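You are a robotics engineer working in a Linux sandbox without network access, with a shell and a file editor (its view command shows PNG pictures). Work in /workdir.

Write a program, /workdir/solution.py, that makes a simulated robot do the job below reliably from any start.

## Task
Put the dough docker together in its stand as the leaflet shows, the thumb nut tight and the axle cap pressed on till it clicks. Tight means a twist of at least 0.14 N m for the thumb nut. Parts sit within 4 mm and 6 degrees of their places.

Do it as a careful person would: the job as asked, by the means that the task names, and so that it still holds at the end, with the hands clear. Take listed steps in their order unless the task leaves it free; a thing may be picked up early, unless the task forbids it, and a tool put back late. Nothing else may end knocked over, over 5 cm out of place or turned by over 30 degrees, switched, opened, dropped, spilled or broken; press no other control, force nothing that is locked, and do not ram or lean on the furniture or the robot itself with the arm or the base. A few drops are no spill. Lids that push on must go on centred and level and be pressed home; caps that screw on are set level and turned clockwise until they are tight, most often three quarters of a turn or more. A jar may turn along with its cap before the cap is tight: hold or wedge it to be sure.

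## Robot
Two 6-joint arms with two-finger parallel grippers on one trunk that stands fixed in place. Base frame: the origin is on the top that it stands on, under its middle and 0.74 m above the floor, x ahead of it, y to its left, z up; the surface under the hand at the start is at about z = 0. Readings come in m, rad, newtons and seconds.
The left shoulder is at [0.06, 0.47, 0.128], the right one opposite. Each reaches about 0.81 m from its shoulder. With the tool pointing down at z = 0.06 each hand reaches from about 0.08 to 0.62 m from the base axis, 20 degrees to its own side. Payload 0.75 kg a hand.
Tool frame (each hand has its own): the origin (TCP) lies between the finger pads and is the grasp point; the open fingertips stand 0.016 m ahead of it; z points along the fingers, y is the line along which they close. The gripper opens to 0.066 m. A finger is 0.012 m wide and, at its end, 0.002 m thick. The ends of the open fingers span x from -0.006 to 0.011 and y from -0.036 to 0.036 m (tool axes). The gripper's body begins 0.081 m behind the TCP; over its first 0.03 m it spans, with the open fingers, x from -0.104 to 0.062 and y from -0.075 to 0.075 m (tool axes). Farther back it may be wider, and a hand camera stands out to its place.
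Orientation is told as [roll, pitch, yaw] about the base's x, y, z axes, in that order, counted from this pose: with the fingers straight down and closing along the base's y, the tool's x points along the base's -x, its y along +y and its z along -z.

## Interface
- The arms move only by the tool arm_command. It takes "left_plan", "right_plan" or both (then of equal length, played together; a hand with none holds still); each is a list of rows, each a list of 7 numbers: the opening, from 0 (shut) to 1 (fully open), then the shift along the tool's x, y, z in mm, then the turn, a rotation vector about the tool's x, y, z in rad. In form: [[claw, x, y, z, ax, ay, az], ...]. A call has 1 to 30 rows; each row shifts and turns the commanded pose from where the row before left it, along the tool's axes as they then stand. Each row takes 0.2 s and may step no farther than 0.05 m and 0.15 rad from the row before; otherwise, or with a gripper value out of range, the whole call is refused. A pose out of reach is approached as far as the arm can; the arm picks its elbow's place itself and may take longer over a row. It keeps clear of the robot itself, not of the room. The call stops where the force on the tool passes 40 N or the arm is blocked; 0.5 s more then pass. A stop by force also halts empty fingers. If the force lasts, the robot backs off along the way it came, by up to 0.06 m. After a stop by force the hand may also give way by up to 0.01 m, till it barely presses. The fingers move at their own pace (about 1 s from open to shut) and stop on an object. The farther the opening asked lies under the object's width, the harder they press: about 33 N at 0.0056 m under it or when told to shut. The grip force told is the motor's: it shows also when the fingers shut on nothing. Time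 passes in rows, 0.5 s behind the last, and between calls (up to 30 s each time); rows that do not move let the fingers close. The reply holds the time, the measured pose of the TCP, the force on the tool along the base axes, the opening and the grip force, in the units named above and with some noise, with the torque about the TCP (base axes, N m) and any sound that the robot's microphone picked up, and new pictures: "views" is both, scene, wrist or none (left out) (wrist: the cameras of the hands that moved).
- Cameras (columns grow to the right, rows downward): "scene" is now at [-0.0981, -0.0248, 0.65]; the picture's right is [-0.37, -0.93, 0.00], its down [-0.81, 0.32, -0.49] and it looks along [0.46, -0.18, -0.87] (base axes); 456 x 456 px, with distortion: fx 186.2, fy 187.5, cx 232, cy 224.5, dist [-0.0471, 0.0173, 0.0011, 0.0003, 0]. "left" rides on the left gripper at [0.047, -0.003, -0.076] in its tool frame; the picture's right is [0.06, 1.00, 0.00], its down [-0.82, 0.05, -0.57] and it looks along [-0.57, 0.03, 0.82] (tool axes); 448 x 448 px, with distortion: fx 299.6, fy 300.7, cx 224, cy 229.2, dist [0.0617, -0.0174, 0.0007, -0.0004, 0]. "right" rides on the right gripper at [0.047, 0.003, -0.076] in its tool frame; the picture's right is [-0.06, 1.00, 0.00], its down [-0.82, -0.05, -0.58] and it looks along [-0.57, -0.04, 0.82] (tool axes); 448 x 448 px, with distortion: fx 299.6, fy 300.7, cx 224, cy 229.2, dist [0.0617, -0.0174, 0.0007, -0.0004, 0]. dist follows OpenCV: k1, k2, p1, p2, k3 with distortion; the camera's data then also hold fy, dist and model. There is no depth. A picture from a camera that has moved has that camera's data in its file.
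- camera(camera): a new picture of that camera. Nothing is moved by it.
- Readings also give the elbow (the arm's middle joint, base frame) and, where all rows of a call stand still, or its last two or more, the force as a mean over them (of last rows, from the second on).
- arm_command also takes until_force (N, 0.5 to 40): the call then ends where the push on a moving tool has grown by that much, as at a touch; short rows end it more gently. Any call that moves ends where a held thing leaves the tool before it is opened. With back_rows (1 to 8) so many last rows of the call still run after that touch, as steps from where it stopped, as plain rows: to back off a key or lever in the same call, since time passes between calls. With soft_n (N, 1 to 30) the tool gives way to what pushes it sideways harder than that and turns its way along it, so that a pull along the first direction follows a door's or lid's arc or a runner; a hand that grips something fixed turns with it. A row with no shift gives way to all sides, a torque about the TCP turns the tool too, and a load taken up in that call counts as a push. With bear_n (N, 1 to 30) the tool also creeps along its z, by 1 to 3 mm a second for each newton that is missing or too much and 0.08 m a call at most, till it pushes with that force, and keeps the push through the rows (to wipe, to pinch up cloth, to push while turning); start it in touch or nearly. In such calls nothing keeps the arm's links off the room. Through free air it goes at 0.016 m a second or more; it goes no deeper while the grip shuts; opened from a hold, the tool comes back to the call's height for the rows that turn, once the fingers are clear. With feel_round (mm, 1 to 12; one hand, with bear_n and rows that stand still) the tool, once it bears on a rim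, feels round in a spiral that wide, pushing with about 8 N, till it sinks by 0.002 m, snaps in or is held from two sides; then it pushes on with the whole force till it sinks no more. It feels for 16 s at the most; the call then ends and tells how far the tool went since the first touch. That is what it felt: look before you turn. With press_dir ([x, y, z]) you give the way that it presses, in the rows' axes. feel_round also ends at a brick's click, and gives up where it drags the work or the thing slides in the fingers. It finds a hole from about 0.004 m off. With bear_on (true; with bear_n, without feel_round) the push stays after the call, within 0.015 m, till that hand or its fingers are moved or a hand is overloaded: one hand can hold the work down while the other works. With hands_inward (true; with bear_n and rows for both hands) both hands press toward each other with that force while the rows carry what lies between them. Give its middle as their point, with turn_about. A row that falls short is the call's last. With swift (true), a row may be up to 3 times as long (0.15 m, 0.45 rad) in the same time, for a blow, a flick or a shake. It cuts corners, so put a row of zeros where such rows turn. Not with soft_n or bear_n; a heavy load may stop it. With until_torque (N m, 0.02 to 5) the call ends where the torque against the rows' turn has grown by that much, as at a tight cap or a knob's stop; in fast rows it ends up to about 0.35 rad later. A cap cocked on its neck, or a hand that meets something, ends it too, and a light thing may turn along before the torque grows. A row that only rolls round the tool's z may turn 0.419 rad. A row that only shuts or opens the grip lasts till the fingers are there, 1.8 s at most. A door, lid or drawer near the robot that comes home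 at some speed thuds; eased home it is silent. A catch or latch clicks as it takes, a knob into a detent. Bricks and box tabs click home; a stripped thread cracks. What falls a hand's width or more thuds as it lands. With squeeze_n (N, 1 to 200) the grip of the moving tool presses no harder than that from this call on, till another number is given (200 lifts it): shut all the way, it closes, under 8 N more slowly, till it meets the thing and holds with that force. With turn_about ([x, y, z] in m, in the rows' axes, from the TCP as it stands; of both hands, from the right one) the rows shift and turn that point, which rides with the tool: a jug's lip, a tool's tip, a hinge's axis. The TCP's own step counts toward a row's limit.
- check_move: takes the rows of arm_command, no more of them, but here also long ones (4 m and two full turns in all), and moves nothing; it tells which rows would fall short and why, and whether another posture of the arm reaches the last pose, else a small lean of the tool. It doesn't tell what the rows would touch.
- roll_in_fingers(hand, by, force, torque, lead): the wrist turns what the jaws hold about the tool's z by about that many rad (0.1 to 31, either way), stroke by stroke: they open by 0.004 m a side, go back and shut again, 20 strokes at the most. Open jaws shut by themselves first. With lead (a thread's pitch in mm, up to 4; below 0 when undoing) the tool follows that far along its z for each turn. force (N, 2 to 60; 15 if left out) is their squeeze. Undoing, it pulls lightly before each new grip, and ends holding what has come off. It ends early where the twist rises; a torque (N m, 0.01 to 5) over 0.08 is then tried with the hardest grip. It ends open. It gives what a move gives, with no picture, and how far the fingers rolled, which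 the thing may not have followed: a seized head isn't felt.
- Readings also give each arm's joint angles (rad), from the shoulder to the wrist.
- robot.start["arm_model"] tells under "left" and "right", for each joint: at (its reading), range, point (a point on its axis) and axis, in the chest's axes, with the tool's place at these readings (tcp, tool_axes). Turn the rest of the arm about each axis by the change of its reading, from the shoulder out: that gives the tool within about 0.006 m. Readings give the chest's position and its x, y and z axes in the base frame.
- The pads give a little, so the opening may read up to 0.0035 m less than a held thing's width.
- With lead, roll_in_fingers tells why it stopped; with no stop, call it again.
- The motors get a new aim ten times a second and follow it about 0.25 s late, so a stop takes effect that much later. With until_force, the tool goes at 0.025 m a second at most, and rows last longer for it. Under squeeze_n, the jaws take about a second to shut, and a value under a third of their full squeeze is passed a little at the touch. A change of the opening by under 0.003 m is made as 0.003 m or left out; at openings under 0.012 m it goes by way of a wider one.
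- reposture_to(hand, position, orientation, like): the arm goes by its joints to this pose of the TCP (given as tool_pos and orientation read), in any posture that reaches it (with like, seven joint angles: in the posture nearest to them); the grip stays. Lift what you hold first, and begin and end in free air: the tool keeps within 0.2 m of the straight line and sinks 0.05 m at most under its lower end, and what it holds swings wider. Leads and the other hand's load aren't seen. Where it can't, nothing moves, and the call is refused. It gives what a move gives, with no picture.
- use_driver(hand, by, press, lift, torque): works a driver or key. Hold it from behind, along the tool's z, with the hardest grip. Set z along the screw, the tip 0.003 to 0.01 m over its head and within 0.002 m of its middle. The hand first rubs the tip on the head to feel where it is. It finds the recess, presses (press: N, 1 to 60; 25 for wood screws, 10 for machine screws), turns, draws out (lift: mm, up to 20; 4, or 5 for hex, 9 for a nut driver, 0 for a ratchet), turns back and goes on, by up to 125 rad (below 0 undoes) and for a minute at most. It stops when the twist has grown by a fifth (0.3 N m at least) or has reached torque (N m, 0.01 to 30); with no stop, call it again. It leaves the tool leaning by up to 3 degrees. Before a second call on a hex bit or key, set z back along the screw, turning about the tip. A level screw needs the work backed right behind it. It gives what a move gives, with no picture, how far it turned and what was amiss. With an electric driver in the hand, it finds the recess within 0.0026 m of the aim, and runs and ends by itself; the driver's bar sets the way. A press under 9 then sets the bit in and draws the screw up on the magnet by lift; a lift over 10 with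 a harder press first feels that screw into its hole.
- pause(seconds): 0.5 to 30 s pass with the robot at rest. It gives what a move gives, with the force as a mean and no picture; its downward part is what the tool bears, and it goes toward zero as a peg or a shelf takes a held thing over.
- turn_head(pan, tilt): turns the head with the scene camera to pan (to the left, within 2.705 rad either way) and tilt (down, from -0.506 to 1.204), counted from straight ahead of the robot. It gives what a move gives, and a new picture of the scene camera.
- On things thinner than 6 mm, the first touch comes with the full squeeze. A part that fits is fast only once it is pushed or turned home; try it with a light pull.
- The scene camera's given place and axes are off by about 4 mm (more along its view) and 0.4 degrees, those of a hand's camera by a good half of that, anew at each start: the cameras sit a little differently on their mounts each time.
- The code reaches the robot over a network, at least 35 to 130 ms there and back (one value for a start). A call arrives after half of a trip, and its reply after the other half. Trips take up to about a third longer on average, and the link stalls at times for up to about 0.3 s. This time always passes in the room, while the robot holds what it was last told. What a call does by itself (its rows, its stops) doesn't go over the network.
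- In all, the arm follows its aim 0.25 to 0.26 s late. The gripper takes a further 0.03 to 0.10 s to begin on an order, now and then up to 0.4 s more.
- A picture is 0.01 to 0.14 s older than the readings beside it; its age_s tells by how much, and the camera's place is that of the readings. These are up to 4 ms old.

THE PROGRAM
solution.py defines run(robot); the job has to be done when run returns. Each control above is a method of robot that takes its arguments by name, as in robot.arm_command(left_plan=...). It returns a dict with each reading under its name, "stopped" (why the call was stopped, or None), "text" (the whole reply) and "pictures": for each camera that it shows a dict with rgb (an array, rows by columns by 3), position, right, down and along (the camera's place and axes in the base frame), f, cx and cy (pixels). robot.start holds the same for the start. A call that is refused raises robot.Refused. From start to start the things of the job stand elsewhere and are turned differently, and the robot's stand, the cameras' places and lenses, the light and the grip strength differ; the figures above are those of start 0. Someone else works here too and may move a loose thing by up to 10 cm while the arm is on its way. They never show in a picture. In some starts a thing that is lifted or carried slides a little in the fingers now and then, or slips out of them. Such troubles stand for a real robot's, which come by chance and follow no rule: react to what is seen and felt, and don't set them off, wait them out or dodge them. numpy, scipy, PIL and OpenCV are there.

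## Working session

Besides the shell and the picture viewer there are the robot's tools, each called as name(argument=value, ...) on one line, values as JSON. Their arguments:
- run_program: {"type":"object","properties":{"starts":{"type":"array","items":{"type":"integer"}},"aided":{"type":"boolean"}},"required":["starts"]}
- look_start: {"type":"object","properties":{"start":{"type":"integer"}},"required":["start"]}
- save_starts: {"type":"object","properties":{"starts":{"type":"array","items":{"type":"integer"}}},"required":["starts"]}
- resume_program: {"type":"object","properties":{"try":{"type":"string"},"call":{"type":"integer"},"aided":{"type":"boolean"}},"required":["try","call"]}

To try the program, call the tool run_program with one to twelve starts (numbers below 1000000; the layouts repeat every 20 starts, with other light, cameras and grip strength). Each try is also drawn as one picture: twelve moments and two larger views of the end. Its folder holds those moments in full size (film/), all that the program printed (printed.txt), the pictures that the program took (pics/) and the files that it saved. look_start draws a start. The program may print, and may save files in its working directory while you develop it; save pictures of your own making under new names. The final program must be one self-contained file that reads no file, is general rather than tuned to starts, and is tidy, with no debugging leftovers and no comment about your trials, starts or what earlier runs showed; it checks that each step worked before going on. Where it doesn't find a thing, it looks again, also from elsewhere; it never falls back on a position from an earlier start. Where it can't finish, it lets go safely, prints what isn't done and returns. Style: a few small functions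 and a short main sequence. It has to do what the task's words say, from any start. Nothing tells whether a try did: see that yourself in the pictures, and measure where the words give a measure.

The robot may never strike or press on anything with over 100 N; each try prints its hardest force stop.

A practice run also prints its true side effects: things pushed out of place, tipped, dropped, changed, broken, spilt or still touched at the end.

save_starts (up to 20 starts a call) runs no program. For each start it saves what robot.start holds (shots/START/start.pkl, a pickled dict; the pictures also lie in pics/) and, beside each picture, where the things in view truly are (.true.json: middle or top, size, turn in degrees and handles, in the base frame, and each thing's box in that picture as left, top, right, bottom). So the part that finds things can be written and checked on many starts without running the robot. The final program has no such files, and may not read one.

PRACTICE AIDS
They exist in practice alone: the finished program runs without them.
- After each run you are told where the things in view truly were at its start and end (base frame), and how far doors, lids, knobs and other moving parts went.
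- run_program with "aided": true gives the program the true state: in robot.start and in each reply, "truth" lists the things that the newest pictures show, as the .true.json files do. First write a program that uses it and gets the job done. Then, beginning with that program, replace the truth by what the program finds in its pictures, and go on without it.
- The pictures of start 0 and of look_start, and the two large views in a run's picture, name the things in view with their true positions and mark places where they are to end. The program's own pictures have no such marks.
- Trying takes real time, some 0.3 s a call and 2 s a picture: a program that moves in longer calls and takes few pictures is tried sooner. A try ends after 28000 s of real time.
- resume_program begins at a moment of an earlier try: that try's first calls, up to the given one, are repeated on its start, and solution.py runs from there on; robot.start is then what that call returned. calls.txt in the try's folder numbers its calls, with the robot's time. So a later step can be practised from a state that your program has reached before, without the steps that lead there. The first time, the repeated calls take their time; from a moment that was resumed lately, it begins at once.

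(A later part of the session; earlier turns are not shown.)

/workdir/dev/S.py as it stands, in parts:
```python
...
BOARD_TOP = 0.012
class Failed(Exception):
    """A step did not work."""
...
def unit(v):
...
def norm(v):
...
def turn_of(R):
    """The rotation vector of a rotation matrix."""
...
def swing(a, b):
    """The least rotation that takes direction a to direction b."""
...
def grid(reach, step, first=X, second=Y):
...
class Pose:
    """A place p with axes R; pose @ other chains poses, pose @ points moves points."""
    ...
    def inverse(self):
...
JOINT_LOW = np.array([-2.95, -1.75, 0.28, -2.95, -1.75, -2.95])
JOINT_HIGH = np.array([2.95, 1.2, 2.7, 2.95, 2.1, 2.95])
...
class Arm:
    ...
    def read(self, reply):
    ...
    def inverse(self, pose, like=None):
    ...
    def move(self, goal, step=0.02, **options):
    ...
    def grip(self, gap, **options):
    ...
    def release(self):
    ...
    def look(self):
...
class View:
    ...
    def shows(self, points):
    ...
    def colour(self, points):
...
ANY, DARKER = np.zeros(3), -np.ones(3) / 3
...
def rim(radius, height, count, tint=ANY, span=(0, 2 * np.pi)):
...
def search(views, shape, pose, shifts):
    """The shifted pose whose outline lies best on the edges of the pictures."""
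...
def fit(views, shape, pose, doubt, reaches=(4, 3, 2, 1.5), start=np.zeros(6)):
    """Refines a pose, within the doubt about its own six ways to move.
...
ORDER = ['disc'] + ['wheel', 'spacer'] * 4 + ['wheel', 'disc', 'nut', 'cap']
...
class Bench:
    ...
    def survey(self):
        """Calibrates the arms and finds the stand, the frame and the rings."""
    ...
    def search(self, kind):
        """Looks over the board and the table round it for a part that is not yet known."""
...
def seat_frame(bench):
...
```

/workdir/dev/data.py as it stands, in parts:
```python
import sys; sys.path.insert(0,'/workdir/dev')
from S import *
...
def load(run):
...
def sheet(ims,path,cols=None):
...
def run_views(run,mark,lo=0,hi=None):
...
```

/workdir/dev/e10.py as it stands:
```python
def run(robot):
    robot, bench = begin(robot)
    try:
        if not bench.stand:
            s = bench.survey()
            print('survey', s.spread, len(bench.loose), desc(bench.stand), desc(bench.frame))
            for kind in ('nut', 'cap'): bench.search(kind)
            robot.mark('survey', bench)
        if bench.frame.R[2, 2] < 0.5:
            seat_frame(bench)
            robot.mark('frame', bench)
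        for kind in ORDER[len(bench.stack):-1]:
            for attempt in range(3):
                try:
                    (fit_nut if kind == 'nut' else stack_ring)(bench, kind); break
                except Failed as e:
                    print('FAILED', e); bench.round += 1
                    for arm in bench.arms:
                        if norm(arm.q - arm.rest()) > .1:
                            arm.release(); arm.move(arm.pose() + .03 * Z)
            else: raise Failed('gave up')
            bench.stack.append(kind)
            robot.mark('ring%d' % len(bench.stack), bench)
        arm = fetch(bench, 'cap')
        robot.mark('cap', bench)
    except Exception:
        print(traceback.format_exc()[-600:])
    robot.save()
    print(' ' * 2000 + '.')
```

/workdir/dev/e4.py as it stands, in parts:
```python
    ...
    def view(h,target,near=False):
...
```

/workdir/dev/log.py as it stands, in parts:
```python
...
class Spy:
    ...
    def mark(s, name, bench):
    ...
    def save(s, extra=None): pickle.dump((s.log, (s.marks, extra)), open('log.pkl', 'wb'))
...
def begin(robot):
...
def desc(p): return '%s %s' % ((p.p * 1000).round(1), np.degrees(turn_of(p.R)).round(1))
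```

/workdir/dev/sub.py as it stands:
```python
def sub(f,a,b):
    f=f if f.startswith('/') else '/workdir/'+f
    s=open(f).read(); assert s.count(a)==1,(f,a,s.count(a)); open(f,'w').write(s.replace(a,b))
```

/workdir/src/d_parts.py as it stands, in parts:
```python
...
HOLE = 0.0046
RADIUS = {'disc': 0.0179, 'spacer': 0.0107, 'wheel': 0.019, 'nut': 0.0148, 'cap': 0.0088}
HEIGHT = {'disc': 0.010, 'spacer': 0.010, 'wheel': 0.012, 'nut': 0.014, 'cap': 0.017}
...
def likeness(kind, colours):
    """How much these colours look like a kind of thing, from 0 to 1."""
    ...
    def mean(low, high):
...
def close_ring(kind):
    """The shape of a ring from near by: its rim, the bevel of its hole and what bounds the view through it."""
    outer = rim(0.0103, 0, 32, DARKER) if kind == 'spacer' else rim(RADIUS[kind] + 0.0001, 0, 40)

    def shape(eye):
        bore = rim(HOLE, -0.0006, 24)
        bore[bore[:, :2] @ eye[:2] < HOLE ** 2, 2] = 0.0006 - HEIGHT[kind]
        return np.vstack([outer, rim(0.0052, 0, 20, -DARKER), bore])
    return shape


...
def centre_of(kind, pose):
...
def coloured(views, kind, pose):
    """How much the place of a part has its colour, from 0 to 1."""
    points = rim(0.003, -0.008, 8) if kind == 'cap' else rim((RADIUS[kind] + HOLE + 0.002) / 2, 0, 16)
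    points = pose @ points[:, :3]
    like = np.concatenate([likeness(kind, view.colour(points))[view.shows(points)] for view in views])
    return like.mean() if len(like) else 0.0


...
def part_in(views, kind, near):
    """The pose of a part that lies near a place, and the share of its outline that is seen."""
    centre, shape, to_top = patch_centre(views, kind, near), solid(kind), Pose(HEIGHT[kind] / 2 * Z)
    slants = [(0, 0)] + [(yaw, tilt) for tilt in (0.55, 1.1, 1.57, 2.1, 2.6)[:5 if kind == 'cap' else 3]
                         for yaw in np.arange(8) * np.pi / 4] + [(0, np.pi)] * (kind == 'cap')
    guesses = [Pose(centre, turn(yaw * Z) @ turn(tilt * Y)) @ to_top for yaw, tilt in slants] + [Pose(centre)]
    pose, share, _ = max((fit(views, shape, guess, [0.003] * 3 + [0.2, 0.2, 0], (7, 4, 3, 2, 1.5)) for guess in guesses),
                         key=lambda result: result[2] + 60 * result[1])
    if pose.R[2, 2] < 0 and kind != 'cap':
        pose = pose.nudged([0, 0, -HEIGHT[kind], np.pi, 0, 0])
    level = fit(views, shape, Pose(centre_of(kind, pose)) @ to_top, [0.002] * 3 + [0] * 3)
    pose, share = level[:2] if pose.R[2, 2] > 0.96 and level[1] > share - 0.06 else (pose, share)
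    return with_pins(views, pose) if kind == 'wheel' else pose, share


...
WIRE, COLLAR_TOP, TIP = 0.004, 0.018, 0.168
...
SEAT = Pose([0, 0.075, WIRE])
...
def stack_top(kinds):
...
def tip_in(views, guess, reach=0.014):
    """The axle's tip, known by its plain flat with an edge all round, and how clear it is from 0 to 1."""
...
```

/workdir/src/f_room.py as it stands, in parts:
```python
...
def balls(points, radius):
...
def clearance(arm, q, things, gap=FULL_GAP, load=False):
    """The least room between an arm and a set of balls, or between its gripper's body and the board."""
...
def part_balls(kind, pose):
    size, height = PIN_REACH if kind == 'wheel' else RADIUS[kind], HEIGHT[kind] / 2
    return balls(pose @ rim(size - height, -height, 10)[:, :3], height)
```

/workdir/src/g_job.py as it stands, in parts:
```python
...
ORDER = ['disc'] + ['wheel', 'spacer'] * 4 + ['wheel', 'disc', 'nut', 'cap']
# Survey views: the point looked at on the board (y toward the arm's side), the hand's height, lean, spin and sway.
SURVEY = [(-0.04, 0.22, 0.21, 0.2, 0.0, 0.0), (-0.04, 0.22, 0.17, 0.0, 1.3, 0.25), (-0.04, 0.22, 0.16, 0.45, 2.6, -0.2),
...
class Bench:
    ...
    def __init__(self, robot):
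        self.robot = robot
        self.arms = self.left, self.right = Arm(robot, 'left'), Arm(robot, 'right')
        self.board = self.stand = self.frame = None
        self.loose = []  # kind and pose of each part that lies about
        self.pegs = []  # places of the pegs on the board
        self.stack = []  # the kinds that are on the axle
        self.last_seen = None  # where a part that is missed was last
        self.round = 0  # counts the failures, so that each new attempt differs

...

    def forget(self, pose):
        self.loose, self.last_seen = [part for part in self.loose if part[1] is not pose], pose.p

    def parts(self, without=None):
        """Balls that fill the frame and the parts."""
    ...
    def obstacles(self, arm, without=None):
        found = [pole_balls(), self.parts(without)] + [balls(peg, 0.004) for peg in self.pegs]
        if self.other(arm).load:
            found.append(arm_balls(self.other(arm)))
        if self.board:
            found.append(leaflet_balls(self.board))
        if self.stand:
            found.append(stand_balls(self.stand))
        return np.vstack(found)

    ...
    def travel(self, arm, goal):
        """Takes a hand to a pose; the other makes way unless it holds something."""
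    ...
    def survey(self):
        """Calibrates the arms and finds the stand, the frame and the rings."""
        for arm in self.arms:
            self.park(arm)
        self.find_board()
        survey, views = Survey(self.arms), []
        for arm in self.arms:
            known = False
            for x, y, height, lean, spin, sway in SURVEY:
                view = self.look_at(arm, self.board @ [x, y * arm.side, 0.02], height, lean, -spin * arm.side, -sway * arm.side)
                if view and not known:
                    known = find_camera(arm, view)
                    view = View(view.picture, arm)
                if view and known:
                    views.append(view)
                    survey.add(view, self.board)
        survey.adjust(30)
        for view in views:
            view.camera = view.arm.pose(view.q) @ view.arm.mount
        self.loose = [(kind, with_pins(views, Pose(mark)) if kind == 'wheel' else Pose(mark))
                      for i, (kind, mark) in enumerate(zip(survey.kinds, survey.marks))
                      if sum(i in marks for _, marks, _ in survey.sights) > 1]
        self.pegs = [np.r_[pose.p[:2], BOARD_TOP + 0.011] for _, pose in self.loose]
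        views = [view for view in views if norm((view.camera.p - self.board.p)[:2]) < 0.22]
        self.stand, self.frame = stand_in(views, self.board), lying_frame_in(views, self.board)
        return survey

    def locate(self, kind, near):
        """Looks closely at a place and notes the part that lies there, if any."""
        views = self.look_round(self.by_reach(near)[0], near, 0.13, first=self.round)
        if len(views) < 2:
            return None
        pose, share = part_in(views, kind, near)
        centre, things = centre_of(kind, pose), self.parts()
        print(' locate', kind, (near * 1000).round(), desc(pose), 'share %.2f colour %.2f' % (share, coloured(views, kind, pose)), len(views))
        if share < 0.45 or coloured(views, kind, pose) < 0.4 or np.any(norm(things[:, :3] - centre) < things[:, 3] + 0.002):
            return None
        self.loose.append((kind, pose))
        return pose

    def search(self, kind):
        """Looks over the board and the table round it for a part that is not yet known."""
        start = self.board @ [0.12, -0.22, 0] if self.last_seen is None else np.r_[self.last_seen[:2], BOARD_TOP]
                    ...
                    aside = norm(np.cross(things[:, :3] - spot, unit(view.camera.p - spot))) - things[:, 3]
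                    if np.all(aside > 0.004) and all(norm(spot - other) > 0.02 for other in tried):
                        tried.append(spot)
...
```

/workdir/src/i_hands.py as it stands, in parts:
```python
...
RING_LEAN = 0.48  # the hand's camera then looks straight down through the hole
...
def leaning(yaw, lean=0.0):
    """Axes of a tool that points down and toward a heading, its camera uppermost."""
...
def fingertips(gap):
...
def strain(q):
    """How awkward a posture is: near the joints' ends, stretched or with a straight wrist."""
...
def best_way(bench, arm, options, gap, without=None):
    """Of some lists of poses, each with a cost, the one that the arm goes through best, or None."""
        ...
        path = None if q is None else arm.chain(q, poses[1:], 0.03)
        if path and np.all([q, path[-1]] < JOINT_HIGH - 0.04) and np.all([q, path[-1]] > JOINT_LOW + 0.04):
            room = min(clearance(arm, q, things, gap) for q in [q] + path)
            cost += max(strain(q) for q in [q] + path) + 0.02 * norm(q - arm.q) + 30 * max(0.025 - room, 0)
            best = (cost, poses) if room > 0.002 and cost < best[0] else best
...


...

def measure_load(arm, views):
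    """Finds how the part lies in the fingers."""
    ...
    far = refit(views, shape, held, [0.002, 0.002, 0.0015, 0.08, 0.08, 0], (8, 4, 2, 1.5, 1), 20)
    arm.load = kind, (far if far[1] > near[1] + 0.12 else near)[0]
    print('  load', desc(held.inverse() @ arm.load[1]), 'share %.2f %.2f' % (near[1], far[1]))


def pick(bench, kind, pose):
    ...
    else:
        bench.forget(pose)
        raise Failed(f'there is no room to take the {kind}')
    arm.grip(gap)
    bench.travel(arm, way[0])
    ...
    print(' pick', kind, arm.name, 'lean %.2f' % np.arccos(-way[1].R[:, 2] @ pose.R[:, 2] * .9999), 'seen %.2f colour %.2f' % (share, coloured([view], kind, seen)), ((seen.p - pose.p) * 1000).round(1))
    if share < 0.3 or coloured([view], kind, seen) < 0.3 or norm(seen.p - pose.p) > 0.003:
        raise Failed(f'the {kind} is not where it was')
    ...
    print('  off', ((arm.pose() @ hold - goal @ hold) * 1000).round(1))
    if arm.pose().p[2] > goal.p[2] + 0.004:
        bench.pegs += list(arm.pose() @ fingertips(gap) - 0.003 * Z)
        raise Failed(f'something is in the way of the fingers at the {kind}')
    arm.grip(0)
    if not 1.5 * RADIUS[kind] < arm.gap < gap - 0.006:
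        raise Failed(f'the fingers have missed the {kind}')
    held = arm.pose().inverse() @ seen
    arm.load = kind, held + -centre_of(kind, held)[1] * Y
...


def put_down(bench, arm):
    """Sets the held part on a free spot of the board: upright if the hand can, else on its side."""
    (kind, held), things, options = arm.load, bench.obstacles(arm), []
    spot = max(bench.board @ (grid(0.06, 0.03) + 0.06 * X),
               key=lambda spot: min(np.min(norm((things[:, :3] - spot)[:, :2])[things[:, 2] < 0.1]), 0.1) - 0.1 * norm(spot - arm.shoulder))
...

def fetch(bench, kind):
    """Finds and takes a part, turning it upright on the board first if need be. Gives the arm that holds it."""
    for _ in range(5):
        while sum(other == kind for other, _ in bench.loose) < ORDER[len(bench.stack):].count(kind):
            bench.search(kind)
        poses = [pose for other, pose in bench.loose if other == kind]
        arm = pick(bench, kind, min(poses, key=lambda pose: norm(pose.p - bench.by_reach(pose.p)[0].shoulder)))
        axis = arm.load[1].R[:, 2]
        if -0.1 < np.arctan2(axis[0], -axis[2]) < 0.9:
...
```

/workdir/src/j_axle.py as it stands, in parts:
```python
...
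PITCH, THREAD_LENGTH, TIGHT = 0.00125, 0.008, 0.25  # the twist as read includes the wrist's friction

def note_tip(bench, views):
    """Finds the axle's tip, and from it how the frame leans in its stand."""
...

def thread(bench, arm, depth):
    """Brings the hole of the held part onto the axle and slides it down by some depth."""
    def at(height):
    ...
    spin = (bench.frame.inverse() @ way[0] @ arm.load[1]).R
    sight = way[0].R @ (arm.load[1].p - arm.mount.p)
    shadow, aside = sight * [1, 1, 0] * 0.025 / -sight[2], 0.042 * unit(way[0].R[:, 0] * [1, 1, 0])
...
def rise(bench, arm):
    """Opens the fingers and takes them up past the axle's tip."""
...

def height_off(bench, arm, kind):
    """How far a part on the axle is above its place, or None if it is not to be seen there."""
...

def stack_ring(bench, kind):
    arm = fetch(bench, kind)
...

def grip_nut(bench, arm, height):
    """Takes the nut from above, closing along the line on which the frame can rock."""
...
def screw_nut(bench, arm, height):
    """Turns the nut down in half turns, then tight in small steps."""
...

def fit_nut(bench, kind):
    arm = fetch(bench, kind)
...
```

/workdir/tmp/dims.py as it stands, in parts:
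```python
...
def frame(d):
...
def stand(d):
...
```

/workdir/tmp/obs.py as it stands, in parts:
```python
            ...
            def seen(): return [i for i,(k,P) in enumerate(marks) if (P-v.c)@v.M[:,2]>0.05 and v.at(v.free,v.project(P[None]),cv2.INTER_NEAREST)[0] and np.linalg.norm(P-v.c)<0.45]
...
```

View /workdir/tmp/a.png

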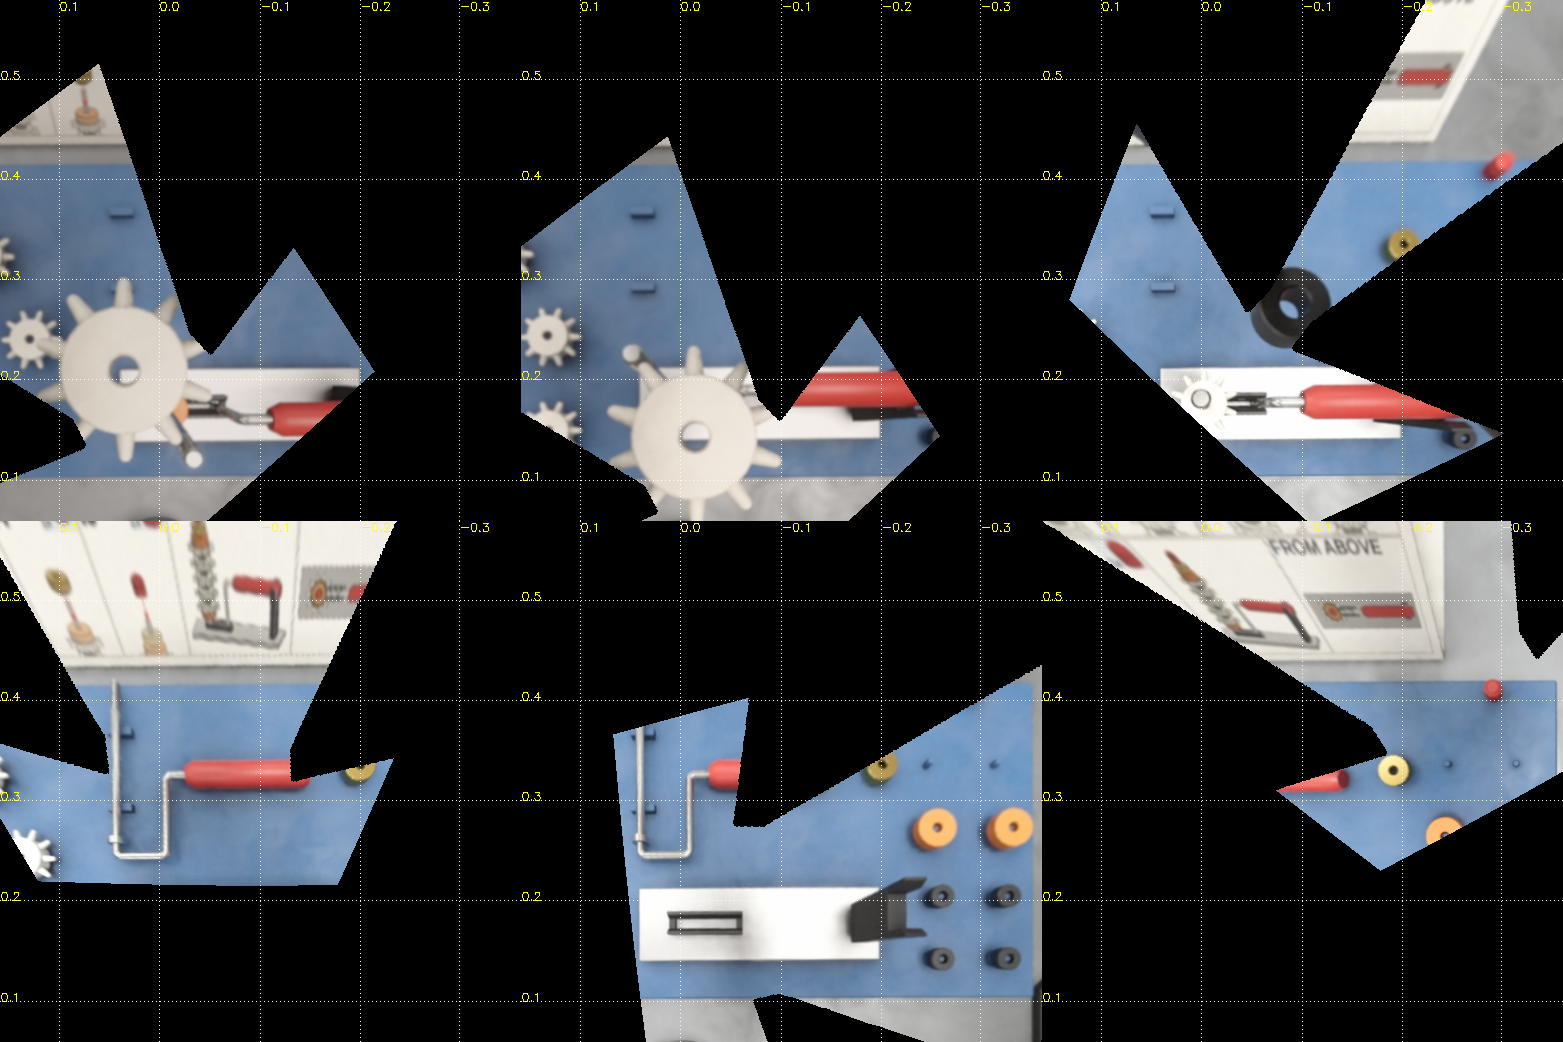

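```bash
cd /workdir && python3 - <<'E'
import sys; sys.path.insert(0,'dev')
from sub import sub
sub('src/d_parts.py',"""    outer = rim(0.0103, 0, 32, DARKER) if kind == 'spacer' else rim(RADIUS[kind] + 0.0001, 0, 40)
""","""    outer = rim(RADIUS[kind] - 0.0004, 0, 36, DARKER) if kind in ('spacer', 'wheel') else rim(RADIUS[kind] + 0.0001, 0, 40)
""")
sub('src/d_parts.py','''    """How much the place of a part has its colour, from 0 to 1."""
    points = rim(0.003, -0.008, 8) if kind == 'cap' else rim((RADIUS[kind] + HOLE + 0.002) / 2, 0, 16)
    points = pose @ points[:, :3]
    like = np.concatenate([likeness(kind, view.colour(points))[view.shows(points)] for view in views])
    return like.mean() if len(like) else 0.0
''','''    """How much the place of a part has its colour in the best of some pictures, from 0 to 1."""
    points = rim(0.003, -0.008, 16) if kind == 'cap' else rim((RADIUS[kind] + HOLE + 0.002) / 2, 0, 16)
    points = pose @ points[:, :3]
    return max(np.sum(likeness(kind, view.colour(points)) * view.shows(points)) / max(view.shows(points).sum(), 10) for view in views)
''')
sub('src/d_parts.py',"pose.R[2, 2] > 0.96 and level[1] > share - 0.06","pose.R[2, 2] > 0.96 and level[1] > share - 0.12")
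sub('src/g_job.py',"""        self.pegs = [np.r_[pose.p[:2], BOARD_TOP + 0.011] for _, pose in self.loose]
""","""        self.pegs = [np.r_[(pose.p + self.board.R @ shift)[:2], BOARD_TOP + 0.011]
                     for kind, pose in self.loose for shift in [0 * X] + [SPARE_PEG] * (kind == 'disc')]
""")
sub('src/g_job.py',"""# Survey views:""","""SPARE_PEG = 0.0675 * X  # from a disc's peg
# Survey views:""")
sub('src/g_job.py',"""        self.pegs = []  # places of the pegs on the board
""","""        self.pegs, self.snags = [], []  # places of the board's pegs, and where the fingers have met something
""")
sub('src/g_job.py',"for peg in self.pegs]","for peg in self.pegs + self.snags]")
sub('src/g_job.py',"""        centre, things = centre_of(kind, pose), self.parts()
""","""        gaps = [norm(centre_of(kind, pose) - centre_of(*part)) for part in self.loose]
""")
sub('src/g_job.py',"""        if share < 0.45 or coloured(views, kind, pose) < 0.4 or np.any(norm(things[:, :3] - centre) < things[:, 3] + 0.002):""",
"""        if share < 0.45 or coloured(views, kind, pose) < 0.5 or min(gaps, default=1) < 0.008 or self.on_axle(pose.p):""")
sub('src/g_job.py',"""    def forget(self, pose):""",'''    def on_axle(self, place):
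        local = self.frame.inverse() @ place
        return norm(local[:2]) < 0.02 and COLLAR_TOP < local[2] < TIP + 0.025

    def forget(self, pose):''')
sub('src/g_job.py',"if np.all(aside > 0.004) and all(","if np.all(aside > 0.004 + 0.014 * (kind == 'wheel')) and all(")
f='src/i_hands.py'
sub(f,"""    arm.load = kind, (far if far[1] > near[1] + 0.12 else near)[0]
""","""    arm.load = kind, (far if far[1] > near[1] + 0.15 else near)[0]
""")
sub(f,"""        bench.forget(pose)
        raise Failed(f'there is no room""","""        bench.forget(pose)
        bench.snags = []
        raise Failed(f'there is no room""")
sub(f,"""    if share < 0.3 or coloured([view], kind, seen) < 0.3 or norm(seen.p - pose.p) > 0.003:""","""    if share + 0.3 * coloured([view], kind, seen) < 0.55 or norm(seen.p - pose.p) > 0.003:""")
sub(f,"""    if arm.pose().p[2] > goal.p[2] + 0.004:
        bench.pegs += list(arm.pose() @ fingertips(gap) - 0.003 * Z)
        raise Failed(f'something is in the way of the fingers at the {kind}')
    arm.grip(0)
    if not 1.5 * RADIUS[kind] < arm.gap < gap - 0.006:
        raise Failed(f'the fingers have missed the {kind}')
""","""    if arm.pose().p[2] < goal.p[2] + 0.004:
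        arm.grip(0)
    if not 1.6 * RADIUS[kind] < arm.gap < gap - 0.009:
        bench.snags += list(arm.pose() @ fingertips(arm.gap)) * (arm.gap > gap - 0.009)
        raise Failed(f'the fingers have missed the {kind}')
""")
sub(f,"(grid(0.06, 0.03) + 0.06 * X)","(grid(0.05, 0.025) + [0.05, -0.04, 0])")
f='src/j_axle.py'
s=open(f).read()
a=s.index('def note_tip'); b=s.index('def thread')
s=s[:a]+'''def axle_views(bench, arm, tool, hider):
    """Two pictures of the axle, from both sides of a pose over it, past a point of the tool."""
    sight = tool.R @ (hider - arm.mount.p)
    shadow, aside = sight * [1, 1, 0] * 0.025 / -sight[2], 0.042 * unit(tool.R[:, 0] * [1, 1, 0])
    if norm(arm.pose().p - tool.p) > 0.06 or norm(turn_of(arm.pose().R.T @ tool.R)) > 0.3:
        bench.travel(arm, tool + (0.018 * Z - aside - shadow))
    views = []
    for side in (-1, 1):
        arm.move(tool + (side * aside - shadow), 0.015)
        views.append(arm.look())
    return views


def note_tip(bench, tip):
    """Notes how the frame leans in its stand."""
    seat = bench.stand @ SEAT
    bench.frame = Pose(tip, swing(Z, unit(tip - seat.p)) @ seat.R) @ Pose(-TIP * Z)


'''+s[b:]
a=s.index("    sight = way[0].R"); b=s.index("        measure_load(arm, views)")
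s=s[:a]+'''    for _ in range(5):
        views = axle_views(bench, arm, at(0.012), arm.load[1].p)
        tip, clear = tip_in(views, bench.frame @ (TIP * Z))
        print('  tip', ((tip - bench.stand @ SEAT @ (TIP * Z)) * 1000).round(1), round(clear, 2))
        note_tip(bench, tip)
'''+s[b:]
a=s.index("def height_off"); b=s.index("def stack_ring")
s=s[:a]+'''def look_down_axle(bench, arm):
    arm.grip(0.05)
    tip = bench.frame @ (TIP * Z)
    way = best_way(bench, arm, [(0, [Pose(tip + 0.04 * Z, leaning(yaw, RING_LEAN))]) for yaw in np.arange(20) * np.pi / 10], 0.05)
    if not way:
        raise Failed('there is no room to look at the axle')
    return axle_views(bench, arm, way[0], 0.01 * Z)


def height_off(bench, arm, kind):
    """How far the newest part on the axle is above its place, or None if it is not to be seen there."""
    views = look_down_axle(bench, arm)
    tip, clear = tip_in(views, bench.frame @ (TIP * Z))
    print('  tip', ((tip - bench.stand @ SEAT @ (TIP * Z)) * 1000).round(1), round(clear, 2))
    note_tip(bench, tip)
    below = stack_top(bench.stack)
    top = below + HEIGHT[kind]
    fits = [fit(views, lambda eye: rim(RADIUS[kind] - 0.0002, 0, 40), bench.frame @ Pose((top + more) * Z), [0.001, 0.001, 0.002, 0, 0, 0], (3, 2, 1.5))
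            for more in (0, 0.004, 0.008)[:3 if kind == 'nut' else 1]]
    pose, share, _ = max(fits, key=lambda result: result[1])
    off = bench.frame.inverse() @ pose.p - top * Z
    under = coloured(views, bench.stack[-1], bench.frame @ Pose(below * Z)) if bench.stack else 0
    print('  on axle', kind, (off * 1000).round(1), 'share %.2f colour %.2f under %.2f' % (share, coloured(views, kind, pose), under))
    if kind == 'wheel':
        return 0 if coloured(views, kind, pose) > 0.5 > under else None
    return off[2] if share + 0.5 * coloured(views, kind, pose) > 0.7 else None


'''+s[b:]
open(f,'w').write(s)
sub('dev/e10.py',"print(' ' * 2000 + '.')","print('=' * 2000)")
E
dev/mk.sh dev/log.py dev/e10.py
```

```text
1454 solution.py
```

run_program(starts=[22], aided=true)

```text
start 22: the program ran to its end; ended at 547 s after 230 calls; force stops 0; side effects: none; picture: runs/021_start22/film.png
truly, at the start (base frame, m): docker frame middle [0.319, -0.054, 0.024], turned -90.0 degrees; end disc middle [0.26, -0.25, 0.025], turned -90.0 degrees; pin wheel middle [0.145, 0.212, 0.026], turned -90.0 degrees; spacer middle [0.135, -0.255, 0.025], turned -90.0 degrees; pin wheel middle [0.145, 0.122, 0.026], turned -90.0 degrees; spacer middle [0.135, -0.318, 0.025], turned -90.0 degrees; pin wheel middle [0.235, 0.212, 0.026], turned -90.0 degrees; spacer middle [0.195, -0.255, 0.025], turned -90.0 degrees; pin wheel middle [0.235, 0.122, 0.026], turned -90.0 degrees; spacer middle [0.195, -0.318, 0.025], turned -90.0 degrees; pin wheel middle [0.315, 0.167, 0.026], turned -90.0 degrees; end disc middle [0.26, -0.322, 0.025], turned -90.0 degrees; thumb nut middle [0.323, -0.2, 0.019], turned 69.0 degrees; axle cap middle [0.401,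 -0.296, 0.021], turned -129.0 degrees; docker stand middle [0.17, -0.08, 0.064], turned -90.0 degrees; docker drying board middle [0.255, -0.05, 0.014], turned -90.0 degrees
truly, at the end (base frame, m): docker frame middle [0.169, -0.093, 0.11], turned -90.0 degrees; end disc middle [0.26, -0.25, 0.025], turned -90.0 degrees; pin wheel middle [0.145, 0.212, 0.026], turned -90.0 degrees; spacer middle [0.135, -0.255, 0.025], turned -90.0 degrees; pin wheel middle [0.145, 0.122, 0.026], turned -90.0 degrees; spacer middle [0.135, -0.318, 0.025], turned -90.0 degrees; pin wheel middle [0.235, 0.212, 0.026], turned -90.0 degrees; spacer middle [0.195, -0.255, 0.025], turned -90.0 degrees; pin wheel middle [0.235, 0.122, 0.026], turned -90.0 degrees; spacer middle [0.195, -0.318, 0.025], turned -90.0 degrees; pin wheel middle [0.315, 0.167, 0.026], turned -90.0 degrees; end disc middle [0.17, -0.004, 0.051], turned -126.0 degrees; thumb nut middle [0.323, -0.2, 0.019], turned 69.0 degrees; axle cap middle [0.401, -0.296, 0.021], turned -129.0 degrees; docker stand middle [0.17, -0.08, 0.064], turned -90.0 degrees; docker drying board middle [0.255, -0.05, 0.014], turned -90.0 degrees
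268. -247.   22.] [ 267.9 -247.4   29.3] [0. 0. 0.] share 0.82 colour 1.00 3
 locate disc [166.  45.  22.] [177.1  21.3  47.7] [-56.3  45.9  83.1] share 0.30 colour 0.38 3
FAILED a disc is not to be seen
 locate disc [ 268. -247.   22.] [ 267.8 -247.1   29.6] [0. 0. 0.] share 0.85 colour 1.00 3
FAILED a disc is not to be seen
Traceback (most recent call last):
  File "solution.py", line 1446, in run
    else: raise Failed('gave up')
          ^^^^^^^^^^^^^^^^^^^^^^^
<run_path>.Failed: gave up

=============================================================================================================================================================================================================================================================================================================================================================================================================================================================================================================================================================================================================================================================================================================================================================================================================================================================================================================================================================================================================================================================================================================================================================================================================================================================================================================================================================================================================================================================================================================================================================================================================================================================================================================================================================================================================================================================================================================================================================================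===================================================================================================
```

```bash
cd /workdir && cut -c1-150 runs/021_start22/printed.txt | sed -n '13,30p'; cat > tmp/t1.py <<'E'
import sys; sys.path.insert(0,'/workdir/dev')
from data import *
log,b,V=run_views('021_start22','frame',97)
sel=V[:7]
sheet([cv2.putText(np.ascontiguousarray(cv2.resize(v.raw,(448,448))[::-1,::-1]),str(v.i),(3,14),0,.5,(255,255,0)) for v in sel[2:6]],'tmp/a.png',4)
E
python3 tmp/t1.py
```

```text
mark frame 97 t=224
 pick disc right lean 0.48 seen 1.00 colour 0.81 [0.2 0.2 0.2]
  off [-0.5 -0.4 -0.3]
  load [-0.4  0.   0.2] [-0.1  0.2 -0. ] share 0.85 0.85
  tip [-1.4  1.2  0.1] 0.68
  load [ 0.2 -0.   0.2] [-0.2  0.1  0. ] share 0.89 0.89
  before [ 0.5 -0.4  0.9] inside 8.3
FAILED there is no room to look at the axle
 locate disc [ 268. -247.   22.] [ 267.9 -247.4   29.3] [0. 0. 0.] share 0.82 colour 1.00 3
 locate disc [166.  45.  22.] [177.1  21.3  47.7] [-56.3  45.9  83.1] share 0.30 colour 0.38 3
FAILED a disc is not to be seen
 locate disc [ 268. -247.   22.] [ 267.8 -247.1   29.6] [0. 0. 0.] share 0.85 colour 1.00 3
FAILED a disc is not to be seen
Traceback (most recent call last):
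  File "solution.py", line 1446, in run
    else: raise Failed('gave up')
          ^^^^^^^^^^^^^^^^^^^^^^^
<run_path>.Failed: gave up
```

View /workdir/tmp/a.png

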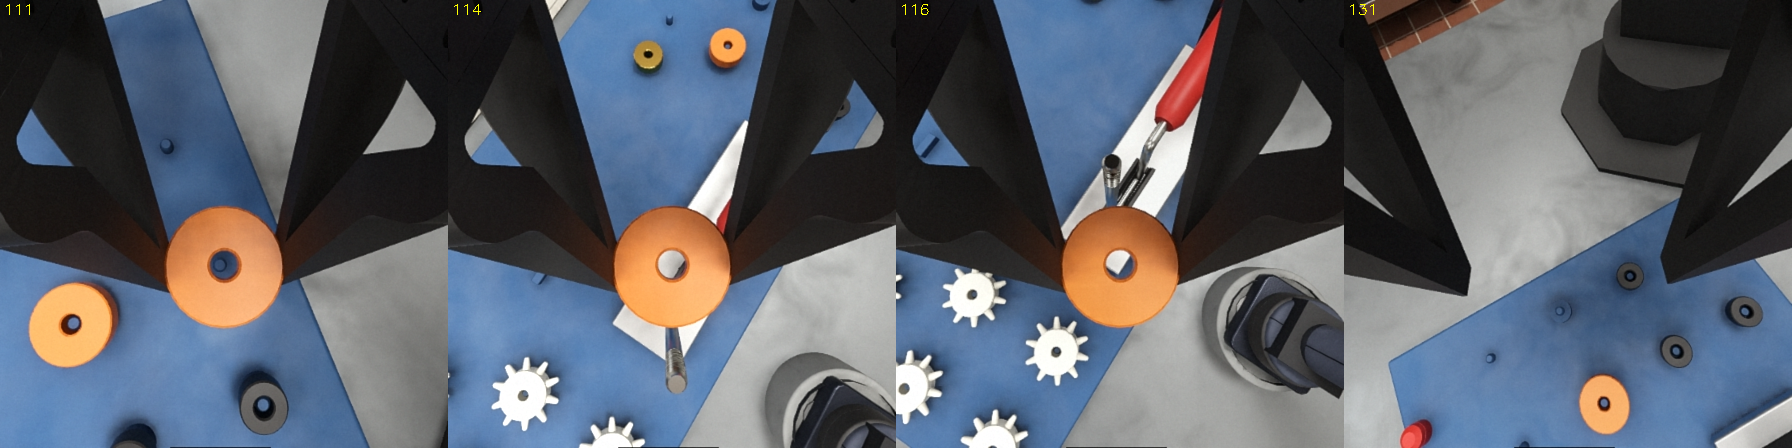

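```bash
cd /workdir && python3 - <<'E'
import sys; sys.path.insert(0,'dev')
from sub import sub
sub('src/i_hands.py',"""        if path and np.all([q, path[-1]] < JOINT_HIGH - 0.04) and np.all([q, path[-1]] > JOINT_LOW + 0.04):
            room = min(clearance(arm, q, things, gap) for q in [q] + path)
            cost += max(strain(q) for q in [q] + path)""","""        if path is not None and np.all(([q] + path < JOINT_HIGH - 0.04) & ([q] + path > JOINT_LOW + 0.04)):
            room = min(clearance(arm, q, things, gap) for q in [q] + path)
            cost += max(strain(q) for q in [q] + path)""")
sub('src/f_room.py',"return balls(pose @ rim(size - height, -height, 10)[:, :3], height)","return balls(pose @ np.vstack([rim(size - height, -height, 10)[:, :3], -height * Z]), height)")
f='src/j_axle.py'
s=open(f).read()
a=s.index("def stack_ring"); b=s.index("def grip_nut")
s=s[:a]+s[b:]
a=s.index("def fit_nut")
s=s[:a]+'''def add_part(bench, kind):
    """Puts the next part on the axle. After a mishap it first looks whether the part is there already."""
    arm = bench.right
    off = height_off(bench, arm, kind) if bench.round else None
    if off is None:
        arm = fetch(bench, kind)
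        room = TIP - stack_top(bench.stack)
        thread(bench, arm, room - THREAD_LENGTH if kind == 'nut' else min(0.055 + HEIGHT[kind], room - 0.005))
        rise(bench, arm)
        off = height_off(bench, arm, kind)
    if kind == 'nut' and off is not None:
        screw_nut(bench, bench.right, off)
        rise(bench, bench.right)
        off = height_off(bench, bench.right, kind)
    if off is None or abs(off) > 0.003:
        raise Failed(f'the {kind} is not in its place')
    bench.stack.append(kind)
'''
open(f,'w').write(s)
E
cat > src/k_main.py <<'E'


# ---------------------------------------------------------------- the job

def let_go(bench):
    """Sets down what the hands hold and lifts them clear."""
    for arm in bench.arms:
        try:
            at_axle = bench.frame and bench.on_axle(arm.pose().p)
            if arm.load and arm.gap > 0.01 and not at_axle:
                put_down(bench, arm)
            elif at_axle:
                rise(bench, arm)
            elif arm.load or arm.pose().p[2] < 0.1:
                bench.last_seen = arm.pose().p
                arm.release()
                arm.move(arm.pose() + 0.04 * Z, 0.01)
        except Failed as mishap:
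            print('LET GO FAILED', mishap)


def persist(bench, step, *arguments):
    """Tries a step till it has worked."""
    for bench.round in range(7):
        try:
            return step(bench, *arguments)
        except Failed as mishap:
            print('FAILED', mishap)
            last = mishap
            let_go(bench)
    raise last
E
cat > dev/e10.py <<'E'
def run(robot):
    robot, bench = begin(robot)
    try:
        if not bench.stand:
            s = bench.survey()
            print('survey', s.spread, len(bench.loose), desc(bench.stand), desc(bench.frame))
            for kind in ('nut', 'cap'): bench.search(kind)
            robot.mark('survey', bench)
        if bench.frame.R[2, 2] < 0.5:
            seat_frame(bench)
            robot.mark('frame', bench)
        for kind in ORDER[len(bench.stack):-1]:
            persist(bench, add_part, kind)
            robot.mark('ring%d' % len(bench.stack), bench)
        arm = fetch(bench, 'cap')
        robot.mark('cap', bench)
    except Exception:
        print(traceback.format_exc()[-600:])
    robot.save()
    print('=' * 2000)
E
dev/mk.sh dev/log.py dev/e10.py
```

```text
1476 solution.py
```

run_program(starts=[22], aided=true)

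```text
start 22: the program ran to its end; ended at 1675 s after 792 calls; force stops 1, the hardest at 40 N; side effects: dk disc1 is still touched; dk nut is still touched; picture: runs/022_start22/film.png
truly, at the start (base frame, m): docker frame middle [0.319, -0.054, 0.024], turned -90.0 degrees; end disc middle [0.26, -0.25, 0.025], turned -90.0 degrees; pin wheel middle [0.145, 0.212, 0.026], turned -90.0 degrees; spacer middle [0.135, -0.255, 0.025], turned -90.0 degrees; pin wheel middle [0.145, 0.122, 0.026], turned -90.0 degrees; spacer middle [0.135, -0.318, 0.025], turned -90.0 degrees; pin wheel middle [0.235, 0.212, 0.026], turned -90.0 degrees; spacer middle [0.195, -0.255, 0.025], turned -90.0 degrees; pin wheel middle [0.235, 0.122, 0.026], turned -90.0 degrees; spacer middle [0.195, -0.318, 0.025], turned -90.0 degrees; pin wheel middle [0.315, 0.167, 0.026], turned -90.0 degrees; end disc middle [0.26, -0.322, 0.025], turned -90.0 degrees; thumb nut middle [0.323, -0.2, 0.019], turned 69.0 degrees; axle cap middle [0.401, -0.296, 0.021], turned -129.0 degrees; docker stand middle [0.17, -0.08, 0.064], turned -90.0 degrees; docker drying board middle [0.255, -0.05, 0.014], turned -90.0 degrees
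truly, at the end (base frame, m): docker frame middle [0.086, -0.134, 0.034], turned -98.0 degrees; end disc middle [0.045, -0.042, 0.059], turned 86.0 degrees; pin wheel middle [0.143, -0.054, 0.052], turned -101.0 degrees; spacer middle [0.088, -0.047, 0.055], turned -97.0 degrees; pin wheel middle [0.099, -0.048, 0.054], turned -117.0 degrees; spacer middle [0.132, -0.053, 0.051], turned -142.0 degrees; pin wheel middle [0.121, -0.051, 0.052], turned -114.0 degrees; spacer middle [0.067, -0.044, 0.057], turned -114.0 degrees; pin wheel middle [0.077, -0.046, 0.056], turned -101.0 degrees; spacer middle [0.11, -0.05, 0.053], turned 89.0 degrees; pin wheel middle [0.056, -0.043, 0.058], turned 86.0 degrees; end disc middle [0.154, -0.055, 0.05], turned -122.0 degrees; thumb nut middle [0.028, -0.039, 0.061], turned -93.0 degrees; axle cap middle [0.401, -0.296, 0.021], turned -129.0 degrees; docker stand middle [0.17, -0.08, 0.064], turned -90.0 degrees; docker drying board middle [0.255, -0.05, 0.014], turned -90.0 degrees
rsist(bench, add_part, kind)
    ~~~~~~~^^^^^^^^^^^^^^^^^^^^^^^
  File "solution.py", line 1414, in persist
    raise last
  File "solution.py", line 1409, in persist
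    return step(bench, *arguments)
  File "solution.py", line 1372, in add_part
    arm = fetch(bench, kind)
  File "solution.py", line 1225, in fetch
    bench.search(kind)
    ~~~~~~~~~~~~^^^^^^
  File "solution.py", line 1022, in search
    raise Failed(f'a {kind} is not to be seen')
<run_path>.Failed: a nut is not to be seen

================================================================================================================================================================================================================================================================================================================================================================================================================================================================================================================================================================================================================================================================================================================================================================================================================================================================================================================================================================================================================================================================================================================================================================================================================================================================================================================================================================================================================================================================================================================================================================================================================================================================================================================================================================================================================================================================================================================================================================================================================================================================================
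```

```bash
cd /workdir; grep -vE "^  (off|load)" runs/022_start22/printed.txt | cut -c1-130 | sed -n '13,125p'
```

```text
mark frame 97 t=223
 pick disc right lean 0.48 seen 1.00 colour 0.79 [-0.   0.2  0.1]
  tip [-0.7  1.2 -0.4] 0.68
  before [-0.7  0.1  0.8] inside 9.1
  [124] heard: thud
  tip [-2.9  1.4 -0.7] 0.67
  on axle disc [-0.2  0.6  0.5] share 0.74 colour 0.88 under 0.00
mark ring1 130 t=277
 pick wheel left lean 0.48 seen 0.61 colour 1.00 [-0.4  0.1  0. ]
  tip [-3.2 -0.4  1.1] 0.6
  before [-0.3 -0.3  2.2] inside 9.6
  tip [-3.  -0.2  1.2] 0.52
  on axle wheel [-0.   0.2 -1. ] share 0.60 colour 0.89 under 0.00
mark ring2 163 t=333
 pick spacer right lean 0.48 seen 0.74 colour 0.09 [-0.8 -0.3  0. ]
  tip [-2.9  1.6  0. ] 0.64
  before [-0.1  0.6  0. ] inside 8.2
  tip [-4.1  1.7 -0.4] 0.65
  on axle spacer [-0.1  0.1  1.5] share 0.59 colour 0.77 under 0.89
mark ring3 196 t=389
 pick wheel left lean 0.48 seen 0.64 colour 1.00 [-0.1 -0.   0.2]
  tip [-4.3 -0.4  0.6] 0.53
  before [-0.2  0.5  2.6] inside 10.6
  tip [-3.6 -0.5  0.6] 0.52
  on axle wheel [-0.  -0.3 -0.8] share 0.70 colour 0.95 under 0.05
mark ring4 229 t=446
 pick spacer right lean 0.48 seen 0.80 colour 0.70 [-0.7  0.1 -0. ]
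  tip [-3.2  1.6 -0.5] 0.69
  before [0.9 1.1 0.6] inside 9.5
  tip [-3.6  1.4 -0.6] 0.64
  on axle spacer [-0.5 -0.1  1.8] share 0.56 colour 0.88 under 0.88
mark ring5 262 t=502
 pick wheel left lean 0.48 seen 0.61 colour 1.00 [ 0.1 -0.5  0.1]
  tip [-3.5 -0.9  0.4] 0.62
  before [0.6 0.2 0.8] inside 8.3
  tip [-5.2 -1.4  0.2] 0.56
  on axle wheel [-0.1 -0.4 -0.5] share 0.69 colour 0.94 under 0.09
mark ring6 296 t=564
 pick spacer right lean 0.48 seen 0.75 colour 0.26 [ 0.5 -0.4 -0.1]
  tip [-5.3  0.4 -0.9] 0.69
  before [ 0.7 -0.3  2.6] inside 8.6
  tip [-3.9  1.2 -1.1] 0.65
  on axle spacer [-0.2  0.2  0.9] share 0.47 colour 0.84 under 0.88
mark ring7 331 t=631
 pick wheel left lean 0.48 seen 0.57 colour 1.00 [-0.1  0.2  0.3]
  tip [-4.5 -0.2  0.8] 0.61
  before [0.2 0.3 3.4] inside 6.1
  tip [-2.6 -0.9  1.7] 0.51
  on axle wheel [-0.1 -0.3 -0.9] share 0.66 colour 0.97 under 0.09
mark ring8 365 t=691
 pick spacer right lean 0.48 seen 0.74 colour 0.28 [-0.  -0.3  0. ]
  tip [-2.1  0.8 -0.5] 0.68
  before [ 0.3 -0.5  3.8] inside 9.1
  tip [-3.1  1.5  0.6] 0.69
  on axle spacer [0.3 0.1 0.6] share 0.62 colour 0.83 under 0.95
mark ring9 398 t=746
 pick wheel left lean 0.48 seen 0.59 colour 1.00 [0.1 0.  0.3]
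  tip [-2.6 -0.7  0.7] 0.65
  before [-0.1  0.2  2.5] inside 8.4
  tip [-4.4 -0.6 -0.5] 0.58
  on axle wheel [ 0.2 -0.3  0.1] share 0.76 colour 1.00 under 0.06
mark ring10 431 t=805
 pick disc right lean 0.48 seen 1.00 colour 1.00 [-0.3 -0.2  0. ]
  tip [-4.8  1.3 -0.5] 0.73
  before [ 0.3 -0.6  2.4] inside 7.5
  tip [-12.4  -2.7  -3.6] 0.4
  on axle disc [0.1 0.1 0.1] share 0.20 colour 0.82 under 0.12
FAILED the disc is not in its place
  tip [-6.5  1.6 -0.4] 0.73
  on axle disc [ 0.2  0.  -0.7] share 0.70 colour 0.92 under 0.08
mark ring11 470 t=872
 pick nut right lean 0.01 seen 0.70 colour 0.86 [ 0.2  0.  -0. ]
  tip [-6.9  1.9  0.4] 0.51
  before [-0.5  0.6  2.2] inside 3.8
  tip [-7.   2.3  0.2] 0.56
  before [0.1 0.2 3.4] inside 3.8
  tip [-6.9  1.8 -0.9] 0.51
  before [0.1 0.4 2. ] inside 9.2
  tip [ 2.1 15.6  0. ] 0.36
  on axle nut [0.2 0.7 0.1] share 0.21 colour 0.38 under 0.36
FAILED the nut is not in its place
  tip [-9.8  1.6 -0.3] 0.48
  on axle nut [-0.2 -0.4  7.1] share 0.71 colour 1.00 under 0.66
  stroke -0.27..2.83 z 203.4 T 0.15 height 6.5 0.0068
  [543] stopped: stopped in row 4 (right hand): the force on the tool passed its limit at 40 N (the readings are from
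FAILED stopped in row 4 (right hand): the force on the tool passed its limit at 40 N (the readings are from after the stop)
  tip [-23.4  -5.2  -3.3] 0.32
  on axle nut [-0.5 -0.2  3.5] share 0.29 colour 0.44 under 0.44
 locate nut [ 80. -13.  26.] [ 91.1 -13.2  33.4] [-3.7 57.8  2.3] share 0.29 colour 0.00 3
FAILED a nut is not to be seen
  tip [-23.  -17.   -0.1] 0.34
  on axle nut [-0.6  0.1 10.7] share 0.55 colour 1.00 under 0.55
FAILED the fingers have missed the nut
  tip [-35.7 -29.3  -3.1] 0.31
  on axle nut [ 0.  -0.3  8. ] share 0.36 colour 0.08 under 0.06
 locate nut [ 34. -20.  26.] [ 33.7 -34.9  54.9] [  32.8   11.5 -132.3] share 0.40 colour 0.76 3
FAILED a nut is not to be seen
  tip [-26.2 -40.5  -5.1] 0.32
  on axle nut [-0.6 -0.  -0.3] share 0.29 colour 0.00 under 0.19
 locate nut [ 34. -20.  26.] [ 39.7 -34.6  55.6] [ 11.7  33.5 -43. ] share 0.40 colour 0.61 3
  [720] left hand out of reach, approached as far as the arm can: row 7 (row 7: the arm would meet the robot's body; short by 0.00
FAILED a nut is not to be seen
  tip [-21.2 -46.4  -6.2] 0.35
  on axle nut [ 0.1 -0.2  4.7] share 0.28 colour 0.00 under 0.15
 locate nut [522. 104.  26.] [526.3 111.8  28.8] [-45.   75.2  48.5] share 0.31 colour 0.00 3
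 locate nut [70. 32. 26.] [66.5 32.9 32.7] [-67.9   1.  166.5] share 0.24 colour 0.00 3
 locate nut [54.  2. 26.] [60.1 -0.3 28.8] [ 5.3 63.  -3.2] share 0.24 colour 0.00 3
FAILED a nut is not to be seen
Traceback (most recent call last):
  File "solution.py", line 1469, in run
    persist(bench, add_part, kind)
    ~~~~~~~^^^^^^^^^^^^^^^^^^^^^^^
  File "solution.py", line 1414, in persist
```

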